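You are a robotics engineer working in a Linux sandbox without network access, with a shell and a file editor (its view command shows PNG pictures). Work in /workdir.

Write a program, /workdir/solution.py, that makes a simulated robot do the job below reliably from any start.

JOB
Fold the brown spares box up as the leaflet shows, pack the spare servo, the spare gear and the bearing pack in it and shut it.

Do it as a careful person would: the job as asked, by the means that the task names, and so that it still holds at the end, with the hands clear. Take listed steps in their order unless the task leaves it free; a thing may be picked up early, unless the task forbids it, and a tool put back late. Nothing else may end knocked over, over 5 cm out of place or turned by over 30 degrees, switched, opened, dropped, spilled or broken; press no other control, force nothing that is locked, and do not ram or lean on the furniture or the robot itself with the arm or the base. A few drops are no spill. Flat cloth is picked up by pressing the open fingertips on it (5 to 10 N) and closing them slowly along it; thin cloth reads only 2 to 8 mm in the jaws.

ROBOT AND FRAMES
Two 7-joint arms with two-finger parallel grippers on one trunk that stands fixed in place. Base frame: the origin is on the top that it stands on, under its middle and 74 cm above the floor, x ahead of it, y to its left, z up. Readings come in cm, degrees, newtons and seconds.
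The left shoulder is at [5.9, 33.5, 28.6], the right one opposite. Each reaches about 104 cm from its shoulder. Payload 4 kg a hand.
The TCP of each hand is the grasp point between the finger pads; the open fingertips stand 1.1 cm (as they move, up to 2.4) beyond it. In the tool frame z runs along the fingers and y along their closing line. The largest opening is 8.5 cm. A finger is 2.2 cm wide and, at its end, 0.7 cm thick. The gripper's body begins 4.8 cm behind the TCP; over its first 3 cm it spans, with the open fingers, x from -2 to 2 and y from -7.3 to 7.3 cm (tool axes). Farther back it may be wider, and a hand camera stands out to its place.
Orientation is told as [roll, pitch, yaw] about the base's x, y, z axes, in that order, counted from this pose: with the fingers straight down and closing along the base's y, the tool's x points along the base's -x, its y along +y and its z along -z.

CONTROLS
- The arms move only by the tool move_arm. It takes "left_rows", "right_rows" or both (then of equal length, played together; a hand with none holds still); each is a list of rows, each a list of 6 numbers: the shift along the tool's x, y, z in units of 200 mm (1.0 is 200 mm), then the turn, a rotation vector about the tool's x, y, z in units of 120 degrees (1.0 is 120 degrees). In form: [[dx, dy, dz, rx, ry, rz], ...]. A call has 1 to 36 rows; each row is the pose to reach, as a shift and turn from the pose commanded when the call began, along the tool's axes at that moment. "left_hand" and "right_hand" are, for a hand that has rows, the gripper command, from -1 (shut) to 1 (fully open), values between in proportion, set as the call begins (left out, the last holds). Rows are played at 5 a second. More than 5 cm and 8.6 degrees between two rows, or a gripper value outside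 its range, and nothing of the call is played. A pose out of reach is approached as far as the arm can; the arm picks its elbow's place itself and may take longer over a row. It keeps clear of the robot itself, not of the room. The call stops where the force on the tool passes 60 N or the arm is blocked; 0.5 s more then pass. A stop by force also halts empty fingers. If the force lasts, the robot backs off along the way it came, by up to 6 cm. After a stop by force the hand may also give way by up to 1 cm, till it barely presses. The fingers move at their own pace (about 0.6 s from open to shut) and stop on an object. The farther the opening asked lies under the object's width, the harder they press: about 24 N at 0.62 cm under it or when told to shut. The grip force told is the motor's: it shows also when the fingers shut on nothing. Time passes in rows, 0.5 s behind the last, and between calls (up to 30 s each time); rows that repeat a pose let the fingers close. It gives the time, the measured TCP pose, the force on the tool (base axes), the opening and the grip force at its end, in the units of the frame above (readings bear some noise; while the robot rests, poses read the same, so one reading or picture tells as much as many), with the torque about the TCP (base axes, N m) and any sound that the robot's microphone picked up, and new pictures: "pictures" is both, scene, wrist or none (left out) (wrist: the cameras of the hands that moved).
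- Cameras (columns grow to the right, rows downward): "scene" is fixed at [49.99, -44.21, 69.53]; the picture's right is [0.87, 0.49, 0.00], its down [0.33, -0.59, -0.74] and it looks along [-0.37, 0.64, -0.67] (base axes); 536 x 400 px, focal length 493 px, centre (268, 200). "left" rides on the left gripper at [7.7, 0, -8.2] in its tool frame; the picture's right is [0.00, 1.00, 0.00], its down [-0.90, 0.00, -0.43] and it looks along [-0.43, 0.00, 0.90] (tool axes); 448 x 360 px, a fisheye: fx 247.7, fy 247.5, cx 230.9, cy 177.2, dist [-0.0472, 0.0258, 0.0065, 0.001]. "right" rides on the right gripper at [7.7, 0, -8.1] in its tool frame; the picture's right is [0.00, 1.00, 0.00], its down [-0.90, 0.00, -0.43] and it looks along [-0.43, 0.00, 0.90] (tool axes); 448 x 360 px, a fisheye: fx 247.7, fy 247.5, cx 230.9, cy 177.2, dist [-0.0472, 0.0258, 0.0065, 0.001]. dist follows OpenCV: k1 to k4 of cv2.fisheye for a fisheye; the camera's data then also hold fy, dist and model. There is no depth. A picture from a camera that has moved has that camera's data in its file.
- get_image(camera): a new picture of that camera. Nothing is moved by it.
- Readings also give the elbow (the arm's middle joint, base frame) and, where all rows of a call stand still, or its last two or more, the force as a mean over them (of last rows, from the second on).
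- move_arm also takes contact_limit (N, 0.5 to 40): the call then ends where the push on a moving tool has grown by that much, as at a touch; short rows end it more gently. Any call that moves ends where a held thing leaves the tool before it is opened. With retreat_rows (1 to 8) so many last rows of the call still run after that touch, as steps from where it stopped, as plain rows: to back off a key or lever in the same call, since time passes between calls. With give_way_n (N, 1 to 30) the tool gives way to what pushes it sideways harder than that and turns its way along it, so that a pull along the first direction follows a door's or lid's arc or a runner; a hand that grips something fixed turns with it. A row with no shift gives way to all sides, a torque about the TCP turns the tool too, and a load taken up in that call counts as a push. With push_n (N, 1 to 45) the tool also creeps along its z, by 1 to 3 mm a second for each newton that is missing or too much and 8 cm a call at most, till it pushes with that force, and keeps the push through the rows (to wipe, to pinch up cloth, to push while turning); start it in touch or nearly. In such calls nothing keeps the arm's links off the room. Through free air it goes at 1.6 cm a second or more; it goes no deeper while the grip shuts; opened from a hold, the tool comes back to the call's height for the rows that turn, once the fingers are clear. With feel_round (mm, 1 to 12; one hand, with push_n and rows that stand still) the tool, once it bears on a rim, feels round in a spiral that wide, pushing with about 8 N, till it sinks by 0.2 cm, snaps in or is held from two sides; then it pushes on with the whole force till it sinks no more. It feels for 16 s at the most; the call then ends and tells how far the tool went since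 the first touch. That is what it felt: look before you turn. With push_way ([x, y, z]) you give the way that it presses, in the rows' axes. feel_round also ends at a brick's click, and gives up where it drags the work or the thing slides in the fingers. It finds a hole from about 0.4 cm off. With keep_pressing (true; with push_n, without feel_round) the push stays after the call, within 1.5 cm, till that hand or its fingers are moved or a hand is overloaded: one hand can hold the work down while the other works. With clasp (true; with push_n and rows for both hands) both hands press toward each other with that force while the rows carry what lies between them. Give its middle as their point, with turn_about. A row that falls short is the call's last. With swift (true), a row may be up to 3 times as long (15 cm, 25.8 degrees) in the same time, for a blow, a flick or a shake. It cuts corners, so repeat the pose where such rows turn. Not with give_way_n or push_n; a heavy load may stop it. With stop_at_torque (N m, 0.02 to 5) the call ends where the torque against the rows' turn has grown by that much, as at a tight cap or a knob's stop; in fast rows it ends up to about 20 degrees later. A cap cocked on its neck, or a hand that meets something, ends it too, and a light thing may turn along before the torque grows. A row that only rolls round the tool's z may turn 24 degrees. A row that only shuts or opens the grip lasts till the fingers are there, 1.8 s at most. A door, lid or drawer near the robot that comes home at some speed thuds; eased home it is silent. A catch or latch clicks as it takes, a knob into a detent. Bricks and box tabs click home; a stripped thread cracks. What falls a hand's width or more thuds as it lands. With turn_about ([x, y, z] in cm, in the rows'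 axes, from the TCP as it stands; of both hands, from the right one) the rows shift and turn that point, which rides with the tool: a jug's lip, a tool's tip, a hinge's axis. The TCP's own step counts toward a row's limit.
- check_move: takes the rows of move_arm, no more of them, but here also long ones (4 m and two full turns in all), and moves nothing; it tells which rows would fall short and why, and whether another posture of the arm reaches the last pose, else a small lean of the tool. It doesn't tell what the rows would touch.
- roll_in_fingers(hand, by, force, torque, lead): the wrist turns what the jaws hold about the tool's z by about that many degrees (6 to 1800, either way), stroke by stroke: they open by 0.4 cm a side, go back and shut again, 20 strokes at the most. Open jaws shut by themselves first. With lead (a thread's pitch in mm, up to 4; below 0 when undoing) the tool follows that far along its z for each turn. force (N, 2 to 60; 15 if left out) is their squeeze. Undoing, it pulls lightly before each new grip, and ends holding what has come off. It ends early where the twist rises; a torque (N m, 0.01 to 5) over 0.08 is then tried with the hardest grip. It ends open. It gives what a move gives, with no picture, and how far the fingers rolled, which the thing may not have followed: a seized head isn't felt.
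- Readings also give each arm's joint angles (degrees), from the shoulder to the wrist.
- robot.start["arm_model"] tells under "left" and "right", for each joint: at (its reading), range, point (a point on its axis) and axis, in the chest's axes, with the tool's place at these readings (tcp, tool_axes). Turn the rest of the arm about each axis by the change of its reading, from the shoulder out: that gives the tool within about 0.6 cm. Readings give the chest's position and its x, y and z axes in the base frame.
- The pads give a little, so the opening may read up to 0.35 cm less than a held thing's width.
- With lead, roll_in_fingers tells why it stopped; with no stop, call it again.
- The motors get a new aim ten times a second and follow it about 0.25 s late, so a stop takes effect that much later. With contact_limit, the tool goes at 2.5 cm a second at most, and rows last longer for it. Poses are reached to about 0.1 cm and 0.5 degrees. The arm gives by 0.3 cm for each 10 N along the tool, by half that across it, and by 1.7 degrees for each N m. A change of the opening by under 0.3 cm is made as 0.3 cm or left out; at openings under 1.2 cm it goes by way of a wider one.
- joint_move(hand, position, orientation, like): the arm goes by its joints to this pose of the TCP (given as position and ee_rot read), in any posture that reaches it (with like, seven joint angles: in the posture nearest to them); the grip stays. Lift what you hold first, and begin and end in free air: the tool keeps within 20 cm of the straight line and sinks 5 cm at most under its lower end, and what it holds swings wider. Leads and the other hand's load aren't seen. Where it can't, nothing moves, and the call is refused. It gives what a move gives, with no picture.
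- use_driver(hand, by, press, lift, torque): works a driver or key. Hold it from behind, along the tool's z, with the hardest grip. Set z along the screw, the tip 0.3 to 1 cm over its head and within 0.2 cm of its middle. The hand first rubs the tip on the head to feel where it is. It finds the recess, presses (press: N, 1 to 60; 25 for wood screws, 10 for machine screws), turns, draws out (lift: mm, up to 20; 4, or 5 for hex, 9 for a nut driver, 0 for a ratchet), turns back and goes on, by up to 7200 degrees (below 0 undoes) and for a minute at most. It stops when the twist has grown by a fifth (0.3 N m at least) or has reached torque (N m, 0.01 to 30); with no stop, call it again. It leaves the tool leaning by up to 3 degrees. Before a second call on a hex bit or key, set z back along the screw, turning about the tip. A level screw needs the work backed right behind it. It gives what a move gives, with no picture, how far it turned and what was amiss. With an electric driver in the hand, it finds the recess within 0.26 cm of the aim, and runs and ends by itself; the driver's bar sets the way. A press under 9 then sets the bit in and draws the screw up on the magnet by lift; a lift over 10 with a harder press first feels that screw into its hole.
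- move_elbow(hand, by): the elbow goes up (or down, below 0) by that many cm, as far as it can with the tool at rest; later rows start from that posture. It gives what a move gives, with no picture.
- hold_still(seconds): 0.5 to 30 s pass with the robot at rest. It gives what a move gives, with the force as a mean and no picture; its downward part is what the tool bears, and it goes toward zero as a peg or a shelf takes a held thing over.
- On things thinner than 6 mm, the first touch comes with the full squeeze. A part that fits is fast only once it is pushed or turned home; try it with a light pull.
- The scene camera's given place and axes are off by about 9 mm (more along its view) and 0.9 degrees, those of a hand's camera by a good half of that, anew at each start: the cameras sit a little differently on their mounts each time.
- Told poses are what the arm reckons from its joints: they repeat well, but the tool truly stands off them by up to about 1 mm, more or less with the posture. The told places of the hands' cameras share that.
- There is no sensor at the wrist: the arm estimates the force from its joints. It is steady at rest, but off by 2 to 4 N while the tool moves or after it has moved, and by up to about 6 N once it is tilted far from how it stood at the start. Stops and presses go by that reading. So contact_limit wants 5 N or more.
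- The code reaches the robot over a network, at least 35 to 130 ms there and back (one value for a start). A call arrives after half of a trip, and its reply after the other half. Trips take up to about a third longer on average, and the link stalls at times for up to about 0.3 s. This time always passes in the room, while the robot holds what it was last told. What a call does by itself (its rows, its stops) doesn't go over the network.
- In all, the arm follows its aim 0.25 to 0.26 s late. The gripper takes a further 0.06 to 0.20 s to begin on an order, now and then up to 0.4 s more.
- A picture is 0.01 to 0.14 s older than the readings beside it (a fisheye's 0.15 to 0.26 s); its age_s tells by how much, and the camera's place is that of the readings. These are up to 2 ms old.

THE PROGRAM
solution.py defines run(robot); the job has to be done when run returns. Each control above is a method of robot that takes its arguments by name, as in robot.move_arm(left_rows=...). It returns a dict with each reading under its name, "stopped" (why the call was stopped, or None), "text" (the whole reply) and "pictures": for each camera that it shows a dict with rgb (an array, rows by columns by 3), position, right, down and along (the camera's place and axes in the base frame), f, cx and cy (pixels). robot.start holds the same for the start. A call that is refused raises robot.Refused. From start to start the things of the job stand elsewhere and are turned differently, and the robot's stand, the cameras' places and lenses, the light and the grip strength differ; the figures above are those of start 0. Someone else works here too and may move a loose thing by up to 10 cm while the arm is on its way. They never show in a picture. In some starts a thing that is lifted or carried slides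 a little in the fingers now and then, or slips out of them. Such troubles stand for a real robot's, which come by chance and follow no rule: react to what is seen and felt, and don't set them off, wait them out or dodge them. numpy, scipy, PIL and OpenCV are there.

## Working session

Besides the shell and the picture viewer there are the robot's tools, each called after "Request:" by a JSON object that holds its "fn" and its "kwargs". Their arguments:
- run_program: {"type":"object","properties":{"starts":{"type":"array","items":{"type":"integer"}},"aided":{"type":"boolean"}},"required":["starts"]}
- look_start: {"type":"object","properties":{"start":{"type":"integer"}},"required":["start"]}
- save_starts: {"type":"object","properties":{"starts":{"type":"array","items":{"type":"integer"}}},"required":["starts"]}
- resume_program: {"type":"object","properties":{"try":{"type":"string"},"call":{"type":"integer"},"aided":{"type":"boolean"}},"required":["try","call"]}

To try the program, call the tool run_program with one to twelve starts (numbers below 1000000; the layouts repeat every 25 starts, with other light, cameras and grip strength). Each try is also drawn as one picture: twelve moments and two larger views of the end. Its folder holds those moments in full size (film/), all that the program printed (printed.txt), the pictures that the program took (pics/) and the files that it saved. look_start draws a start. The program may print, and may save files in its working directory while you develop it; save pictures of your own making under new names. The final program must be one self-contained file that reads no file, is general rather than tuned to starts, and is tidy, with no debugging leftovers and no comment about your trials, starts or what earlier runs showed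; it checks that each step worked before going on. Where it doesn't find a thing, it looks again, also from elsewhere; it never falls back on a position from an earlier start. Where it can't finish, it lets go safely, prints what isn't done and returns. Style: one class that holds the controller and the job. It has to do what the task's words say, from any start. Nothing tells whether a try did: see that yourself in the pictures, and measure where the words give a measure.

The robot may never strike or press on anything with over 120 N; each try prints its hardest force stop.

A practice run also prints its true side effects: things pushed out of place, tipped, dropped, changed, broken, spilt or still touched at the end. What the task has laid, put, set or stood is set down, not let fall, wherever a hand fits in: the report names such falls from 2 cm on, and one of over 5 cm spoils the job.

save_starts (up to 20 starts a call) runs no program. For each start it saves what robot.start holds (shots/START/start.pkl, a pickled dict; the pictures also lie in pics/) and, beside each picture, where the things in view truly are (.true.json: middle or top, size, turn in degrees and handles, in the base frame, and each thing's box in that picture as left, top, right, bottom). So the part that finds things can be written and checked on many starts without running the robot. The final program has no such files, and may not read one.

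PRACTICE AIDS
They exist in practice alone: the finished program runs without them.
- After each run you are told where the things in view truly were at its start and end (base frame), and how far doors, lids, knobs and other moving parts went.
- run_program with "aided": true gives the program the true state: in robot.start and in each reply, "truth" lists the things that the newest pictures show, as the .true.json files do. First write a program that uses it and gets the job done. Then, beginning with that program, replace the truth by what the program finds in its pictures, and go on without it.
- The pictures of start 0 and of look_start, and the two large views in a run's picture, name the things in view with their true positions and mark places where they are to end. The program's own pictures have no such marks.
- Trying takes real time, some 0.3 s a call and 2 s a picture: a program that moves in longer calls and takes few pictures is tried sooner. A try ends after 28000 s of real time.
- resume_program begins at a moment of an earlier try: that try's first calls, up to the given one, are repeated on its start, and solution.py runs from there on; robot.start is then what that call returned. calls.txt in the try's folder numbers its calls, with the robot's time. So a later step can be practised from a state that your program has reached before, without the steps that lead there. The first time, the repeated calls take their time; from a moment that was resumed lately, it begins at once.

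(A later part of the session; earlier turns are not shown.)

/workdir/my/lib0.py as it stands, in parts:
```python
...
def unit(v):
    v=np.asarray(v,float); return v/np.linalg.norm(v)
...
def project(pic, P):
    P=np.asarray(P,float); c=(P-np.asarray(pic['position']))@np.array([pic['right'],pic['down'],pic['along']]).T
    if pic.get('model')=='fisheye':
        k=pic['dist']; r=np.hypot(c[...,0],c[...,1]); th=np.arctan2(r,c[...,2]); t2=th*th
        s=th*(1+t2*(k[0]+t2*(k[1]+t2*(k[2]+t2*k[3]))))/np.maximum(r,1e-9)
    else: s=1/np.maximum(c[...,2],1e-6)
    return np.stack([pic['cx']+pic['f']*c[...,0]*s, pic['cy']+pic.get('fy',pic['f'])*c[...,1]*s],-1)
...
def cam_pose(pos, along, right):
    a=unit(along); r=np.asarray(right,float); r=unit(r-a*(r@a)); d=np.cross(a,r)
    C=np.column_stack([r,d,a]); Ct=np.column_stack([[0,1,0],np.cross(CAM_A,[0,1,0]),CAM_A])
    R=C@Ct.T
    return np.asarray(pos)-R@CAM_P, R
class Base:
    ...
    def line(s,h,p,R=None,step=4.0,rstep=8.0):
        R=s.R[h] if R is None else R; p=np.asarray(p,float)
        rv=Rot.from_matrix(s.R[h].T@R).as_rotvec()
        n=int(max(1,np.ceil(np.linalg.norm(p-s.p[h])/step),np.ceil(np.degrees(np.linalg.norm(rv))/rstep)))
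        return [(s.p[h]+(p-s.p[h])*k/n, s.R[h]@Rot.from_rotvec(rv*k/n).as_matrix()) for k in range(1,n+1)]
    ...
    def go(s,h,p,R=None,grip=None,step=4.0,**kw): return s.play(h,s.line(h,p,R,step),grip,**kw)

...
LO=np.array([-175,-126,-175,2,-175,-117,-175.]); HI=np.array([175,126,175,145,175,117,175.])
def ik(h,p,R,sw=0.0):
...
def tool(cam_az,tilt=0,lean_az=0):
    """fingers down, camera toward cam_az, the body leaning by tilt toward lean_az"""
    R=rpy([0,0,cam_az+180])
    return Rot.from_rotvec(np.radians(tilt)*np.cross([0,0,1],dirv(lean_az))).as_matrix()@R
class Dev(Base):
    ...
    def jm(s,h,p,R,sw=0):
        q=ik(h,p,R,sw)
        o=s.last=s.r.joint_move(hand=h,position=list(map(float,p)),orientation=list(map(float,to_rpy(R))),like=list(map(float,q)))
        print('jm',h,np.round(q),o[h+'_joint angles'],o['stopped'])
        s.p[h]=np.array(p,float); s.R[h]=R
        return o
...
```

View /workdir/my/m.png

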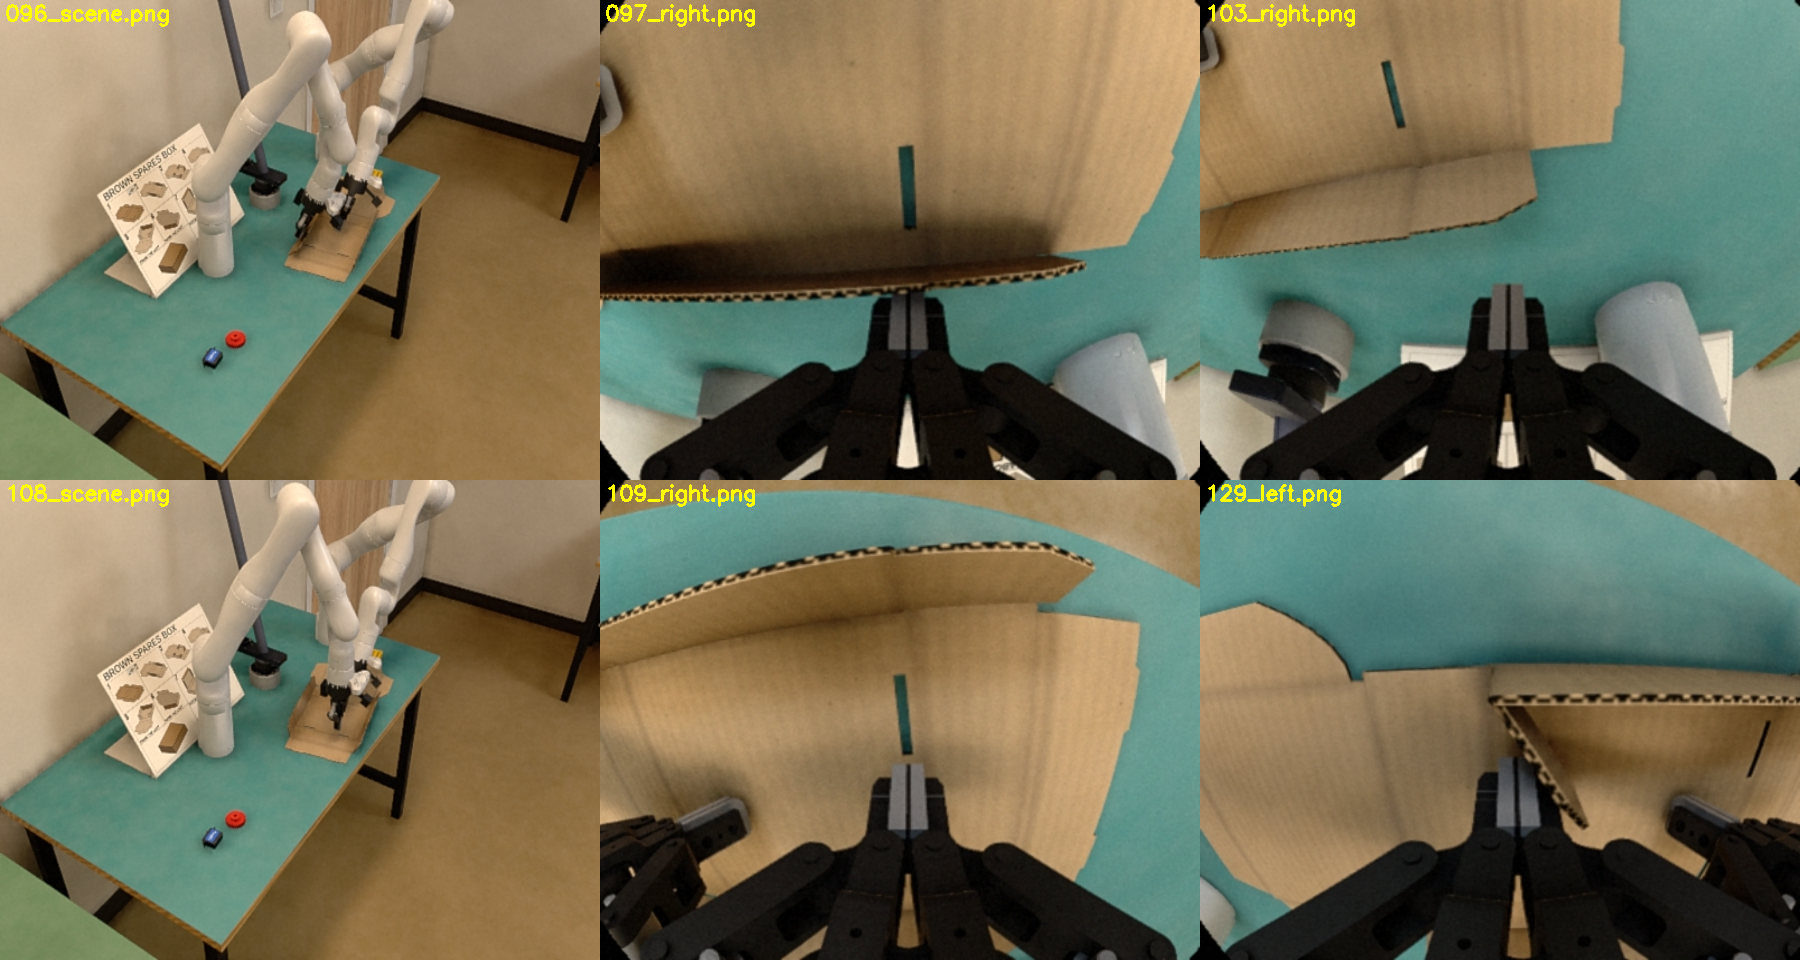

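View /workdir/my/hands.png

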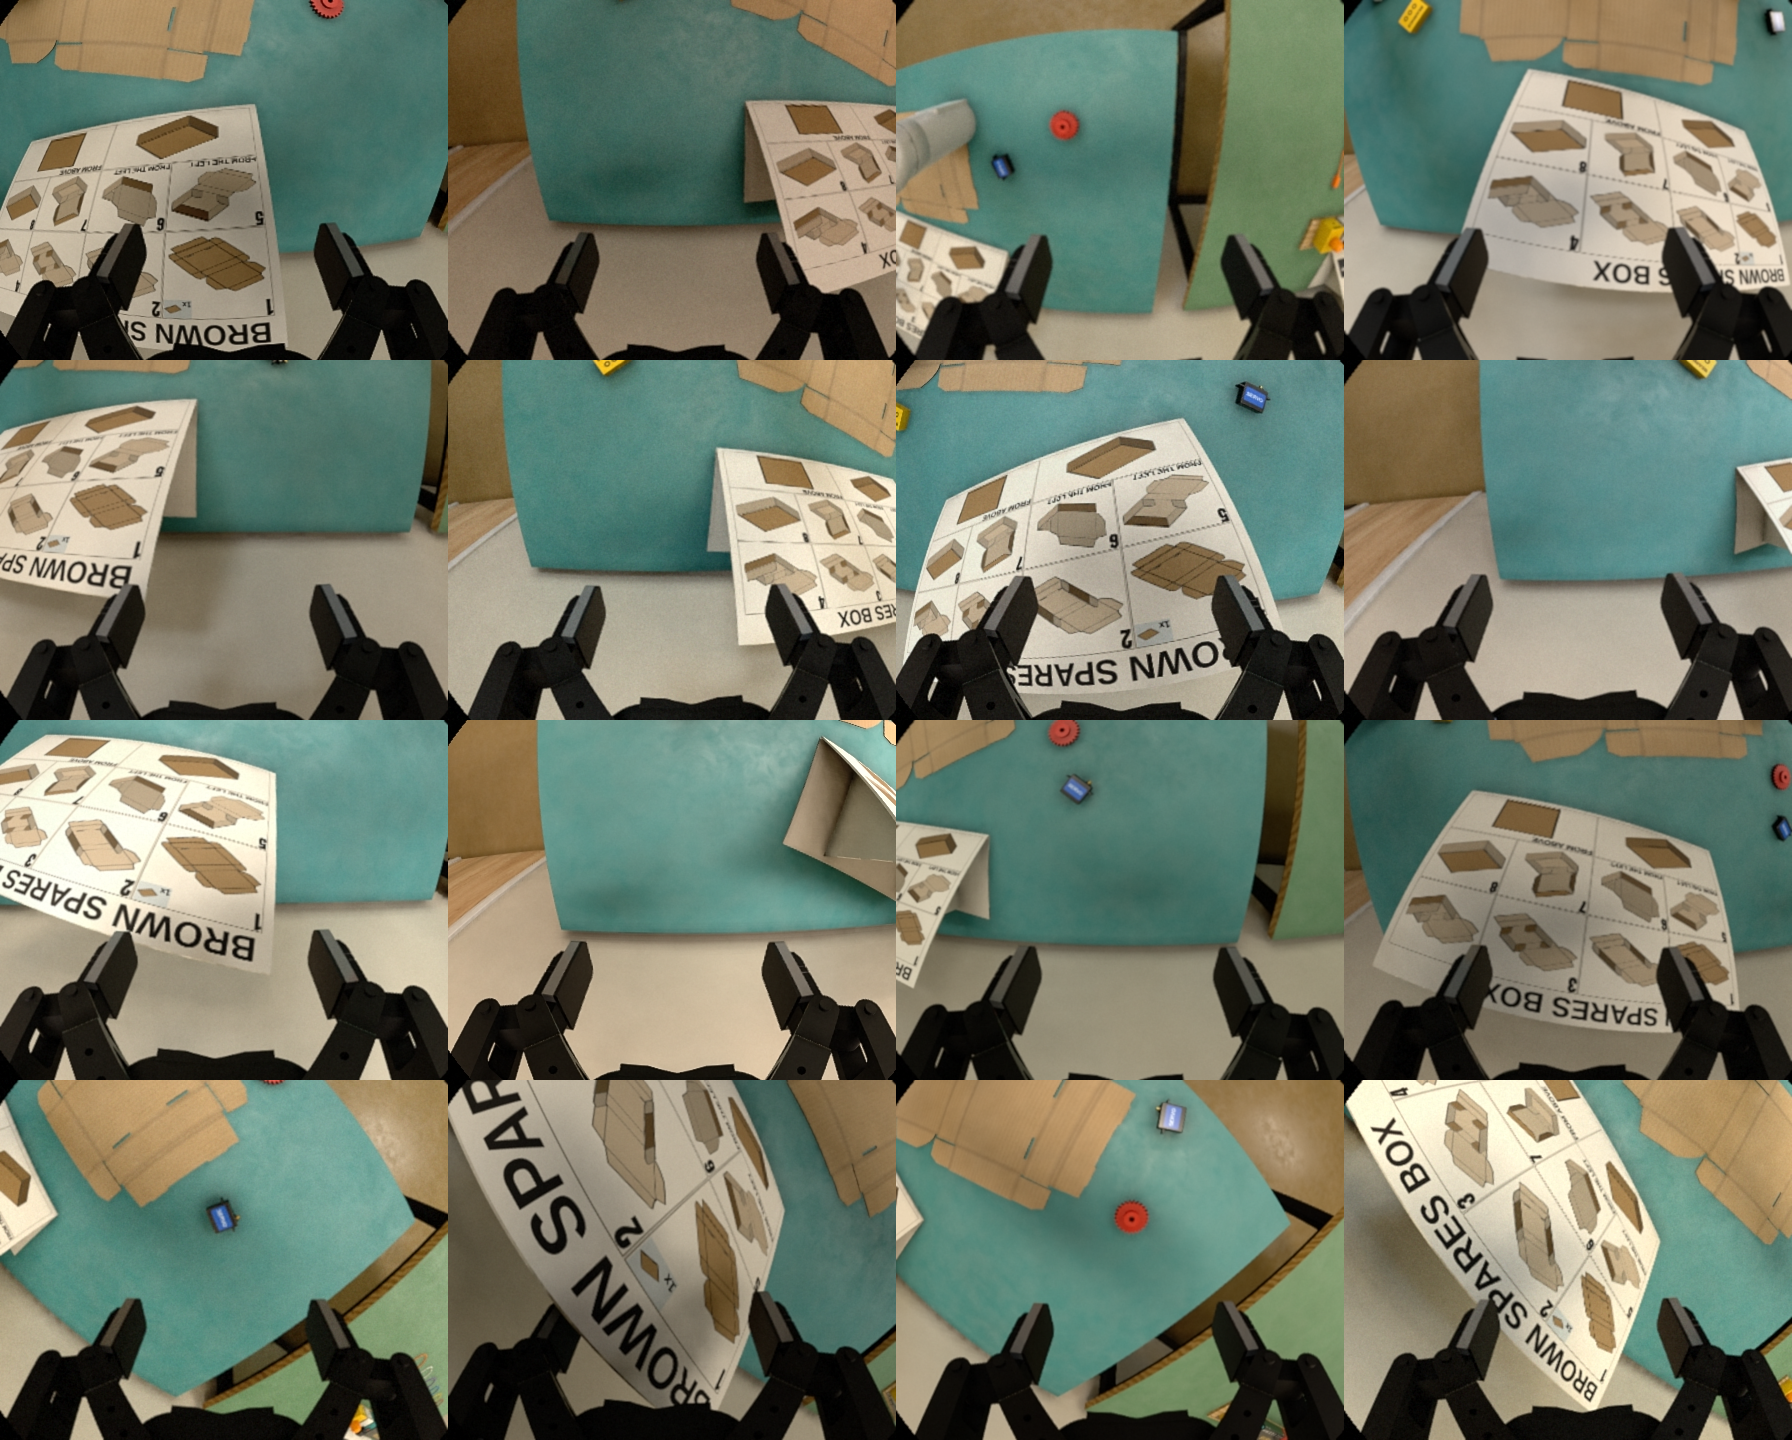

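```bash
cd /workdir; cat runs/016_start22/printed.txt | head -5; cat runs/016_start22/pics/085_scene.json; python - <<'E'
import pickle
d=pickle.load(open('shots/22/start.pkl','rb'))
print(d.keys()); print(d['text']); print(d['arm_model']['left'])
E
```

```text
 ANG ([25.7, -5.9, 0.2], 7.0, 0) {'left side': 78.7, 'right back ear': -1.3, 'right front ear': -1.3, 'right side': 80.2}
hold left t 143.3 p [27.38, -0.52, 2.67] cmd [27.38 -0.52  2.67] F [-3.8, 3.8, 23.3] op 0.0 []
140 right t 150.3 p [20.66, -11.81, 4.3] cmd [ 20.8  -11.53   4.24] F [-4.0, -3.6, 0.6] op 0.0 []
140 ANG ([27.8, -3.8, 0.1], 11.0, 0) {'inner wall': 1.2, 'left back ear': -1.4, 'left front ear': -0.8, 'left side': 134.6, 'right back ear': -1.3, 'right front ear': -1.2, 'right side': 80.1, 'wall top': 0.8}
released ANG ([28.0, -4.1, 0.1], 12.0, 0) {'inner wall': 1.0, 'left back ear': -1.4, 'left front ear': 4.6, 'left side': 80.1, 'right back ear': -1.3, 'right front ear': -1.2, 'right side': 80.1}
{"position": [96.15, -134.97, 116.14], "right": [0.8499, 0.527, 0.0], "down": [0.3259, -0.5257, -0.7857], "along": [-0.414, 0.6678, -0.6186], "f": 549.5, "cx": 268.0, "cy": 200.0, "age_s": 0.043}dict_keys(['stopped', 'text', 't', 'left_position', 'left_ee_rot', 'left_wrist_force', 'left_torque', 'left_opening', 'left_finger_force', 'left_joint angles', 'left_elbow', 'right_position', 'right_ee_rot', 'right_wrist_force', 'right_torque', 'right_opening', 'right_finger_force', 'right_joint angles', 'right_elbow', 'chest position', 'chest axes', 'pictures', 'arm_model'])
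t: 0.0
left_position: [54.36, -0.37, 29.95]
left_ee_rot: [0.0, 0.0, 0.0]
left_wrist_force: [0.0, 0.0, 0.0]
left_torque: [0.0, 0.0, 0.0]
left_opening: 8.53
left_finger_force: 0.2
left_joint angles: [25.8, 42.3, -22.5, 48.4, 14.9, 91.5, 137.6]
left_elbow: [31.59, 21.3, 59.92]
right_position: [44.19, -47.09, 26.19]
right_ee_rot: [0.0, 0.0, -0.1]
right_wrist_force: [0.0, 0.0, 0.0]
right_torque: [0.0, 0.0, 0.0]
right_opening: 8.53
right_finger_force: 0.1
right_joint angles: [9.8, 18.2, 40.4, 97.2, -12.5, 69.2, -146.5]
right_elbow: [19.41, -31.42, 68.41]
chest position: [-0.0, 0.02, 28.59]
chest axes: [[1.0, -0.0002, 0.0], [0.0002, 1.0, 0.0], [0.0, 0.0, 1.0]]
{'at': [25.77, 42.27, -22.49, 48.36, 14.9, 91.55, 137.61], 'range': [[-175.0, 175.0], [-126.0, 126.0], [-175.0, 175.0], [2.0, 145.0], [-175.0, 175.0], [-117.0, 117.0], [-175.0, 175.0]], 'point': [[6.0, 33.0, -12.83], [6.23, 33.48, 0.0], [19.25, 27.91, 15.57], [31.58, 21.3, 31.31], [46.55, 6.81, 32.04], [54.36, -0.35, 32.33], [54.35, -0.36, 15.58]], 'axis': [[0.0, 0.0, -1.0], [0.4348, 0.9005, 0.0], [0.6057, -0.2924, 0.74], [0.6566, 0.709, -0.2572], [0.7384, -0.6738, 0.0273], [0.6741, 0.7386, -0.0001], [0.0001, -0.0003, -1.0]], 'slides': [False, False, False, False, False, False, False], 'tcp': [54.35, -0.37, 1.38], 'tool_axes': [[-1.0, -0.0002, -0.0001], [-0.0002, 1.0, -0.0003], [0.0001, -0.0003, -1.0]]}
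```

```bash
cd /workdir; cat > my/e11.py <<'E'
def run(robot):
    b=Dev(robot); out=[]
    p,R=cam_pose([45,-28,30],[0,1,0],[1,0,0])
    print(p,ik('right',p,R))
    b.go('left',[45,10,30])
    b.jm('right',p,R)
    b.jm('left',[45,5,18],tool(0))
    for az,g in((0,-1),(45,-1),(90,-1),(90,1),(90,0),(-90,-1)):
        b.go('left',[45,5,18],tool(az if az>-90 else 0),grip=g)
        if az==-90: b.go('left',[45,5,18],tool(az))
        robot.hold_still(seconds=1)
        out.append((robot.get_image(camera='right')['pictures']['right'],b.p['left'],b.R['left']))
    b.go('left',[35,35,30],tool(0))
    for pos,al,ri in(([35,0,20],[-1,0,0],[0,1,0]),([35,0,45],[-1,0,0],[0,1,0]),([30,-25,20],[-1,1,0],[1,1,0])):
        p,R=cam_pose(pos,unit(al)+[0,0,-0.3],ri)
        print(ik('left',p,R),ik('right',p,R))
        try:
            b.jm('right',p,R); robot.hold_still(seconds=1)
            out.append((robot.get_image(camera='right')['pictures']['right'],None,None))
        except robot.Refused as e: print(e)
    pickle.dump(out,open('hand.pkl','wb'))
E
cat my/lib0.py my/e11.py > solution.py
```

```text
(no output)
```

Request:
{"fn": "run_program", "kwargs": {"starts": [22], "aided": true}}

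```text
start 22: the program crashed; ended at 2 s after 2 calls; force stops 0; side effects: none; picture: runs/017_start22/film.png
truly, at the start (base frame, cm): brown spares box middle [25.5, -21.3, 0.2], turned 12.0 degrees; spare servo middle [25.2, -60.3, 1.0], turned 97.0 degrees; brown spares box inside top [25.4, -21.1, 0.3], turned 12.0 degrees; spare gear middle [26.5, -52.2, 1.0], turned 30.0 degrees; bearing pack middle [26.1, 18.0, 1.1], turned -119.0 degrees; brown spares box inner wall middle [28.7, -36.5, 0.2], turned to 0.0 degrees (shut 90.0, open 0.0); brown spares box right front ear middle [39.4, -28.8, 0.2], turned to -0.0 degrees (shut 90.0, open 0.0); brown spares box wall top middle [28.1, -33.8, 0.2], turned to -0.0 degrees (shut 90.0, open 0.0); brown spares box front wall middle [27.5, -31.1, 0.2], turned to -0.0 degrees (shut 90.0, open 0.0); brown spares box right back ear middle [35.2, -9.0, 0.2], turned to 0.0 degrees (shut 90.0, open 0.0); brown spares box right lid wing middle [32.1, 0.5, 0.2], turned to 0.0 degrees (shut 90.0, open 0.0); brown spares box right side middle [37.3, -18.8, 0.2], turned to 0.0 degrees (shut 90.0, open 0.0); brown spares box left front ear middle [15.8, -33.8, 0.2], turned to -0.0 degrees (shut 90.0, open 0.0); brown spares box back wall middle [23.4, -11.4, 0.2], turned to -0.0 degrees (shut 90.0, open 0.0); brown spares box lid middle [21.4, -2.1, 0.2], turned to 0.0 degrees (shut 90.0, open 0.0)
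truly, at the end (base frame, cm): brown spares box middle [25.5, -21.3, 0.2], turned 12.0 degrees; spare servo middle [25.2, -60.3, 1.0], turned 97.0 degrees; brown spares box inside top [25.4, -21.1, 0.3], turned 12.0 degrees; spare gear middle [26.5, -52.2, 1.0], turned 30.0 degrees; bearing pack middle [26.1, 18.0, 1.1], turned -119.0 degrees; brown spares box inner wall middle [28.7, -36.5, 0.2], turned to 0.0 degrees (shut 90.0, open 0.0); brown spares box right front ear middle [39.4, -28.8, 0.2], turned to -0.0 degrees (shut 90.0, open 0.0); brown spares box wall top middle [28.1, -33.8, 0.2], turned to -0.0 degrees (shut 90.0, open 0.0); brown spares box right lid wing middle [32.1, 0.5, 0.2], turned to 0.0 degrees (shut 90.0, open 0.0); brown spares box front wall middle [27.5, -31.1, 0.2], turned to -0.0 degrees (shut 90.0, open 0.0); brown spares box right back ear middle [35.2, -9.0, 0.2], turned to 0.0 degrees (shut 90.0, open 0.0); brown spares box right side middle [37.3, -18.8, 0.2], turned to 0.0 degrees (shut 90.0, open 0.0); brown spares box lid flap middle [19.5, 6.8, 0.2], turned to 0.0 degrees (shut 90.0, open 0.0); brown spares box lid middle [21.4, -2.1, 0.2], turned to 0.0 degrees (shut 90.0, open 0.0); brown spares box left front ear middle [15.8, -33.8, 0.2], turned to -0.0 degrees (shut 90.0, open 0.0); brown spares box back wall middle [23.4, -11.4, 0.2], turned to -0.0 degrees (shut 90.0, open 0.0)
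truly, parts that move: brown spares box inner wall turns from 90 (shut) to 0 (open) degrees: 0 at the start, 0 to 0 on the way, 0 at the end; brown spares box right front ear turns from 90 (shut) to 0 (open) degrees: -0 at the start, -0 to -0 on the way, -0 at the end; brown spares box wall top turns from 90 (shut) to 0 (open) degrees: -0 at the start, -0 to -0 on the way, -0 at the end; brown spares box front wall turns from 90 (shut) to 0 (open) degrees: -0 at the start, -0 to -0 on the way, -0 at the end; brown spares box right back ear turns from 90 (shut) to 0 (open) degrees: 0 at the start, 0 to 0 on the way, 0 at the end; brown spares box right lid wing turns from 90 (shut) to 0 (open) degrees: 0 at the start, 0 to 0 on the way, 0 at the end; brown spares box right side turns from 90 (shut) to 0 (open) degrees: 0 at the start, 0 to 0 on the way, 0 at the end; brown spares box left front ear turns from 90 (shut) to 0 (open) degrees: -0 at the start, -0 to -0 on the way, -0 at the end
[ 45.         -17.32674842  26.56573142] [-17.44171792  67.63497934   0.         108.78080153 -74.23784426
 116.56193705 176.17672658]
Traceback (most recent call last):
  File "solution.py", line 172, in run
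    b.jm('right',p,R)
    ~~~~^^^^^^^^^^^^^
  File "solution.py", line 100, in jm
    o=s.last=s.r.joint_move(hand=h,position=list(map(float,p)),orientation=list(map(float,to_rpy(R))),like=list(map(float,q)))
             ~~~~~~~~~~~~~~^^^^^^^^^^^^^^^^^^^^^^^^^^^^^^^^^^^^^^^^^^^^^^^^^^^^^^^^^^^^^^^^^^^^^^^^^^^^^^^^^^^^^^^^^^^^^^^^^^^
Refused: it found no way there; nothing moved
```

```bash
cd /workdir; cat >> my/lib0.py <<'E'
def margin(q): return float(np.min(np.minimum(q-LO,HI-q)))
def look_pose(h,pos,along):
    a=unit(along); r0=unit(np.cross(a,[0,0,1.])) if abs(a[2])<0.99 else np.array([1.,0,0]); best=None
    for roll in range(0,360,15):
        r=Rot.from_rotvec(a*np.radians(roll)).apply(r0); p,R=cam_pose(pos,a,r)
        m=margin(ik(h,p,R))
        if best is None or m>best[0]: best=(m,p,R)
    print('look',h,pos,round(best[0]))
    return best[1:]
E
cat > my/e11.py <<'E'
def run(robot):
    b=Dev(robot); out=[]
    p,R=look_pose('right',[52,-22,36],[0,1,-0.2])
    b.go('left',[52,15,30])
    b.jm('right',p,R)
    b.jm('left',[52,10,22],tool(0))
    for az,g in((0,-1),(45,-1),(90,-1),(90,1),(90,0),(-90,-1)):
        b.go('left',[52,10,22],tool(az if az>-90 else 0),grip=g)
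        if az==-90: b.go('left',[52,10,22],tool(az))
        robot.hold_still(seconds=1)
        out.append((robot.get_image(camera='right')['pictures']['right'],b.p['left'],b.R['left']))
    b.go('left',[45,35,30],tool(0))
    for pos,al in(([30,0,20],[-1,0,-0.5]),([30,0,45],[-1,0,-0.3]),([22,-15,16],[-1,1,-0.5])):
        for h in ('right','left'):
          p,R=look_pose(h,pos,al)
          try:
            b.jm(h,p,R); robot.hold_still(seconds=1)
            out.append((robot.get_image(camera=h)['pictures'][h],None,None)); break
          except robot.Refused as e: print(e)
    pickle.dump(out,open('hand.pkl','wb'))
E
cat my/lib0.py my/e11.py > solution.py
```

```text
(no output)
```

Request:
{"fn": "run_program", "kwargs": {"starts": [22], "aided": true}}

```text
start 22: the program ran to its end; ended at 60 s after 32 calls; force stops 0; side effects: none; picture: runs/018_start22/film.png
truly, at the start (base frame, cm): brown spares box middle [25.5, -21.3, 0.2], turned 12.0 degrees; spare servo middle [25.2, -60.3, 1.0], turned 97.0 degrees; brown spares box inside top [25.4, -21.1, 0.3], turned 12.0 degrees; spare gear middle [26.5, -52.2, 1.0], turned 30.0 degrees; bearing pack middle [26.1, 18.0, 1.1], turned -119.0 degrees; brown spares box inner wall middle [28.7, -36.5, 0.2], turned to 0.0 degrees (shut 90.0, open 0.0); brown spares box right front ear middle [39.4, -28.8, 0.2], turned to -0.0 degrees (shut 90.0, open 0.0); brown spares box wall top middle [28.1, -33.8, 0.2], turned to -0.0 degrees (shut 90.0, open 0.0); brown spares box front wall middle [27.5, -31.1, 0.2], turned to -0.0 degrees (shut 90.0, open 0.0); brown spares box right back ear middle [35.2, -9.0, 0.2], turned to 0.0 degrees (shut 90.0, open 0.0); brown spares box right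 lid wing middle [32.1, 0.5, 0.2], turned to 0.0 degrees (shut 90.0, open 0.0); brown spares box right side middle [37.3, -18.8, 0.2], turned to 0.0 degrees (shut 90.0, open 0.0); brown spares box left front ear middle [15.8, -33.8, 0.2], turned to -0.0 degrees (shut 90.0, open 0.0); brown spares box back wall middle [23.4, -11.4, 0.2], turned to -0.0 degrees (shut 90.0, open 0.0); brown spares box lid middle [21.4, -2.1, 0.2], turned to 0.0 degrees (shut 90.0, open 0.0)
truly, at the end (base frame, cm): brown spares box middle [25.5, -21.3, 0.2], turned 12.0 degrees; spare servo middle [25.2, -60.3, 1.0], turned 97.0 degrees; brown spares box inside top [25.4, -21.1, 0.3], turned 12.0 degrees; spare gear middle [26.5, -52.2, 1.0], turned 30.0 degrees; bearing pack middle [26.1, 18.0, 1.1], turned -119.0 degrees; brown spares box lid middle [21.4, -2.1, 0.2], turned to 0.0 degrees (shut 90.0, open 0.0); brown spares box left lid wing middle [10.6, -4.1, 0.2], turned to 0.0 degrees (shut 90.0, open 0.0); brown spares box back wall middle [23.4, -11.4, 0.2], turned to -0.0 degrees (shut 90.0, open 0.0); brown spares box left back ear middle [11.6, -14.0, 0.2], turned to 0.0 degrees (shut 90.0, open 0.0); brown spares box lid flap middle [19.5, 6.8, 0.2], turned to 0.0 degrees (shut 90.0, open 0.0); brown spares box right lid wing middle [32.1, 0.5, 0.2], turned to 0.0 degrees (shut 90.0, open 0.0); brown spares box right back ear middle [35.2, -9.0, 0.2], turned to 0.0 degrees (shut 90.0, open 0.0); brown spares box left side middle [13.6, -23.8, 0.2], turned to 0.0 degrees (shut 90.0, open 0.0); brown spares box right side middle [37.3, -18.8, 0.2], turned to 0.0 degrees (shut 90.0, open 0.0); brown spares box front wall middle [27.5, -31.1, 0.2], turned to -0.0 degrees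 (shut 90.0, open 0.0); brown spares box left front ear middle [15.8, -33.8, 0.2], turned to -0.0 degrees (shut 90.0, open 0.0)
truly, parts that move: brown spares box inner wall turns from 90 (shut) to 0 (open) degrees: 0 at the start, 0 to 0 on the way, 0 at the end; brown spares box right front ear turns from 90 (shut) to 0 (open) degrees: -0 at the start, -0 to -0 on the way, -0 at the end; brown spares box wall top turns from 90 (shut) to 0 (open) degrees: -0 at the start, -0 to -0 on the way, -0 at the end; brown spares box front wall turns from 90 (shut) to 0 (open) degrees: -0 at the start, -0 to -0 on the way, -0 at the end; brown spares box right back ear turns from 90 (shut) to 0 (open) degrees: 0 at the start, 0 to 0 on the way, 0 at the end; brown spares box right lid wing turns from 90 (shut) to 0 (open) degrees: 0 at the start, 0 to 0 on the way, 0 at the end; brown spares box right side turns from 90 (shut) to 0 (open) degrees: 0 at the start, 0 to 0 on the way, 0 at the end; brown spares box left front ear turns from 90 (shut) to 0 (open) degrees: -0 at the start, -0 to -0 on the way, -0 at the end
look right [52, -22, 36] 44
jm right [ -4.  18.   0.  97. -58.  73. -53.] [-3.3, 18.3, 0.8, 96.5, -57.8, 72.9, -53.3] None
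jm left [ 27.  32.   0.  80.   0.  69. -27.] [26.5, 31.8, 0.0, 79.4, 0.1, 68.9, -26.5] None
look right [30, 0, 20] 40
jm right [ 46.  33.   0. 100. -27.  77. -33.] [45.3, 32.8, -0.8, 99.8, -26.5, 77.2, -32.8] None
look right [30, 0, 45] 5
jm right [ 26.  18.   0.  92. -48. 112.  18.] [23.6, 17.8, -2.9, 92.0, -47.0, 111.0, 17.4] None
look right [22, -15, 16] 34
jm right [ 27.  50.   0. 111. -41.  80. -98.] [26.7, 49.9, 0.4, 111.2, -40.5, 80.1, -98.1] None
```

```bash
cd /workdir; cat > /tmp/h.py <<'E'
exec(open('my/lib0.py').read())
out=pickle.load(open('runs/018_start22/hand.pkl','rb'))
ims=[]
def rect(pic,O,U,V,u0,u1,v0,v1,s):
    u=np.arange(u0,u1,1/s); v=np.arange(v1,v0,-1/s); UU,VV=np.meshgrid(u,v)
    P=O+UU[...,None]*U+VV[...,None]*V; uv=project(pic,P).astype(np.float32)
    im=cv2.remap(pic['rgb'][...,::-1],uv[...,0],uv[...,1],cv2.INTER_CUBIC)
    im=(255*(im/255.)**0.6).astype(np.uint8)
    for k in range(int(u0),int(u1)):
        if k%5==0: cv2.line(im,(int((k-u0)*s),0),(int((k-u0)*s),im.shape[0]),(0,255,255),1); cv2.putText(im,str(k),(int((k-u0)*s)+2,12),0,0.45,(0,0,255),1)
    for k in range(int(v0),int(v1)):
        if k%5==0: cv2.line(im,(0,int((v1-k)*s)),(im.shape[1],int((v1-k)*s)),(0,255,255),1); cv2.putText(im,str(k),(2,int((v1-k)*s)-2),0,0.45,(0,0,255),1)
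    return im
for pic,p,R in out[:6]:
    ims.append(rect(pic,p,np.array([1.,0,0]),np.array([0,0,1.]),-15,15,-4,36,20))
cv2.imwrite('my/m.png',np.vstack([np.hstack(ims[:3]),np.hstack(ims[3:])]))
ims=[rect(out[6][0],np.zeros(3),np.array([0,1.,0]),np.array([0,0,1.]),-15,15,-4,36,20),rect(out[7][0],np.zeros(3),np.array([0,1.,0]),np.array([0,0,1.]),-30,30,-4,76,10),rect(out[8][0],np.zeros(3),unit([1,1.,0]),np.array([0,0,1.]),-15,15,-4,36,20)]
cv2.imwrite('my/m2.png',np.hstack(ims))
E
python /tmp/h.py
```

```text
(no output)
```

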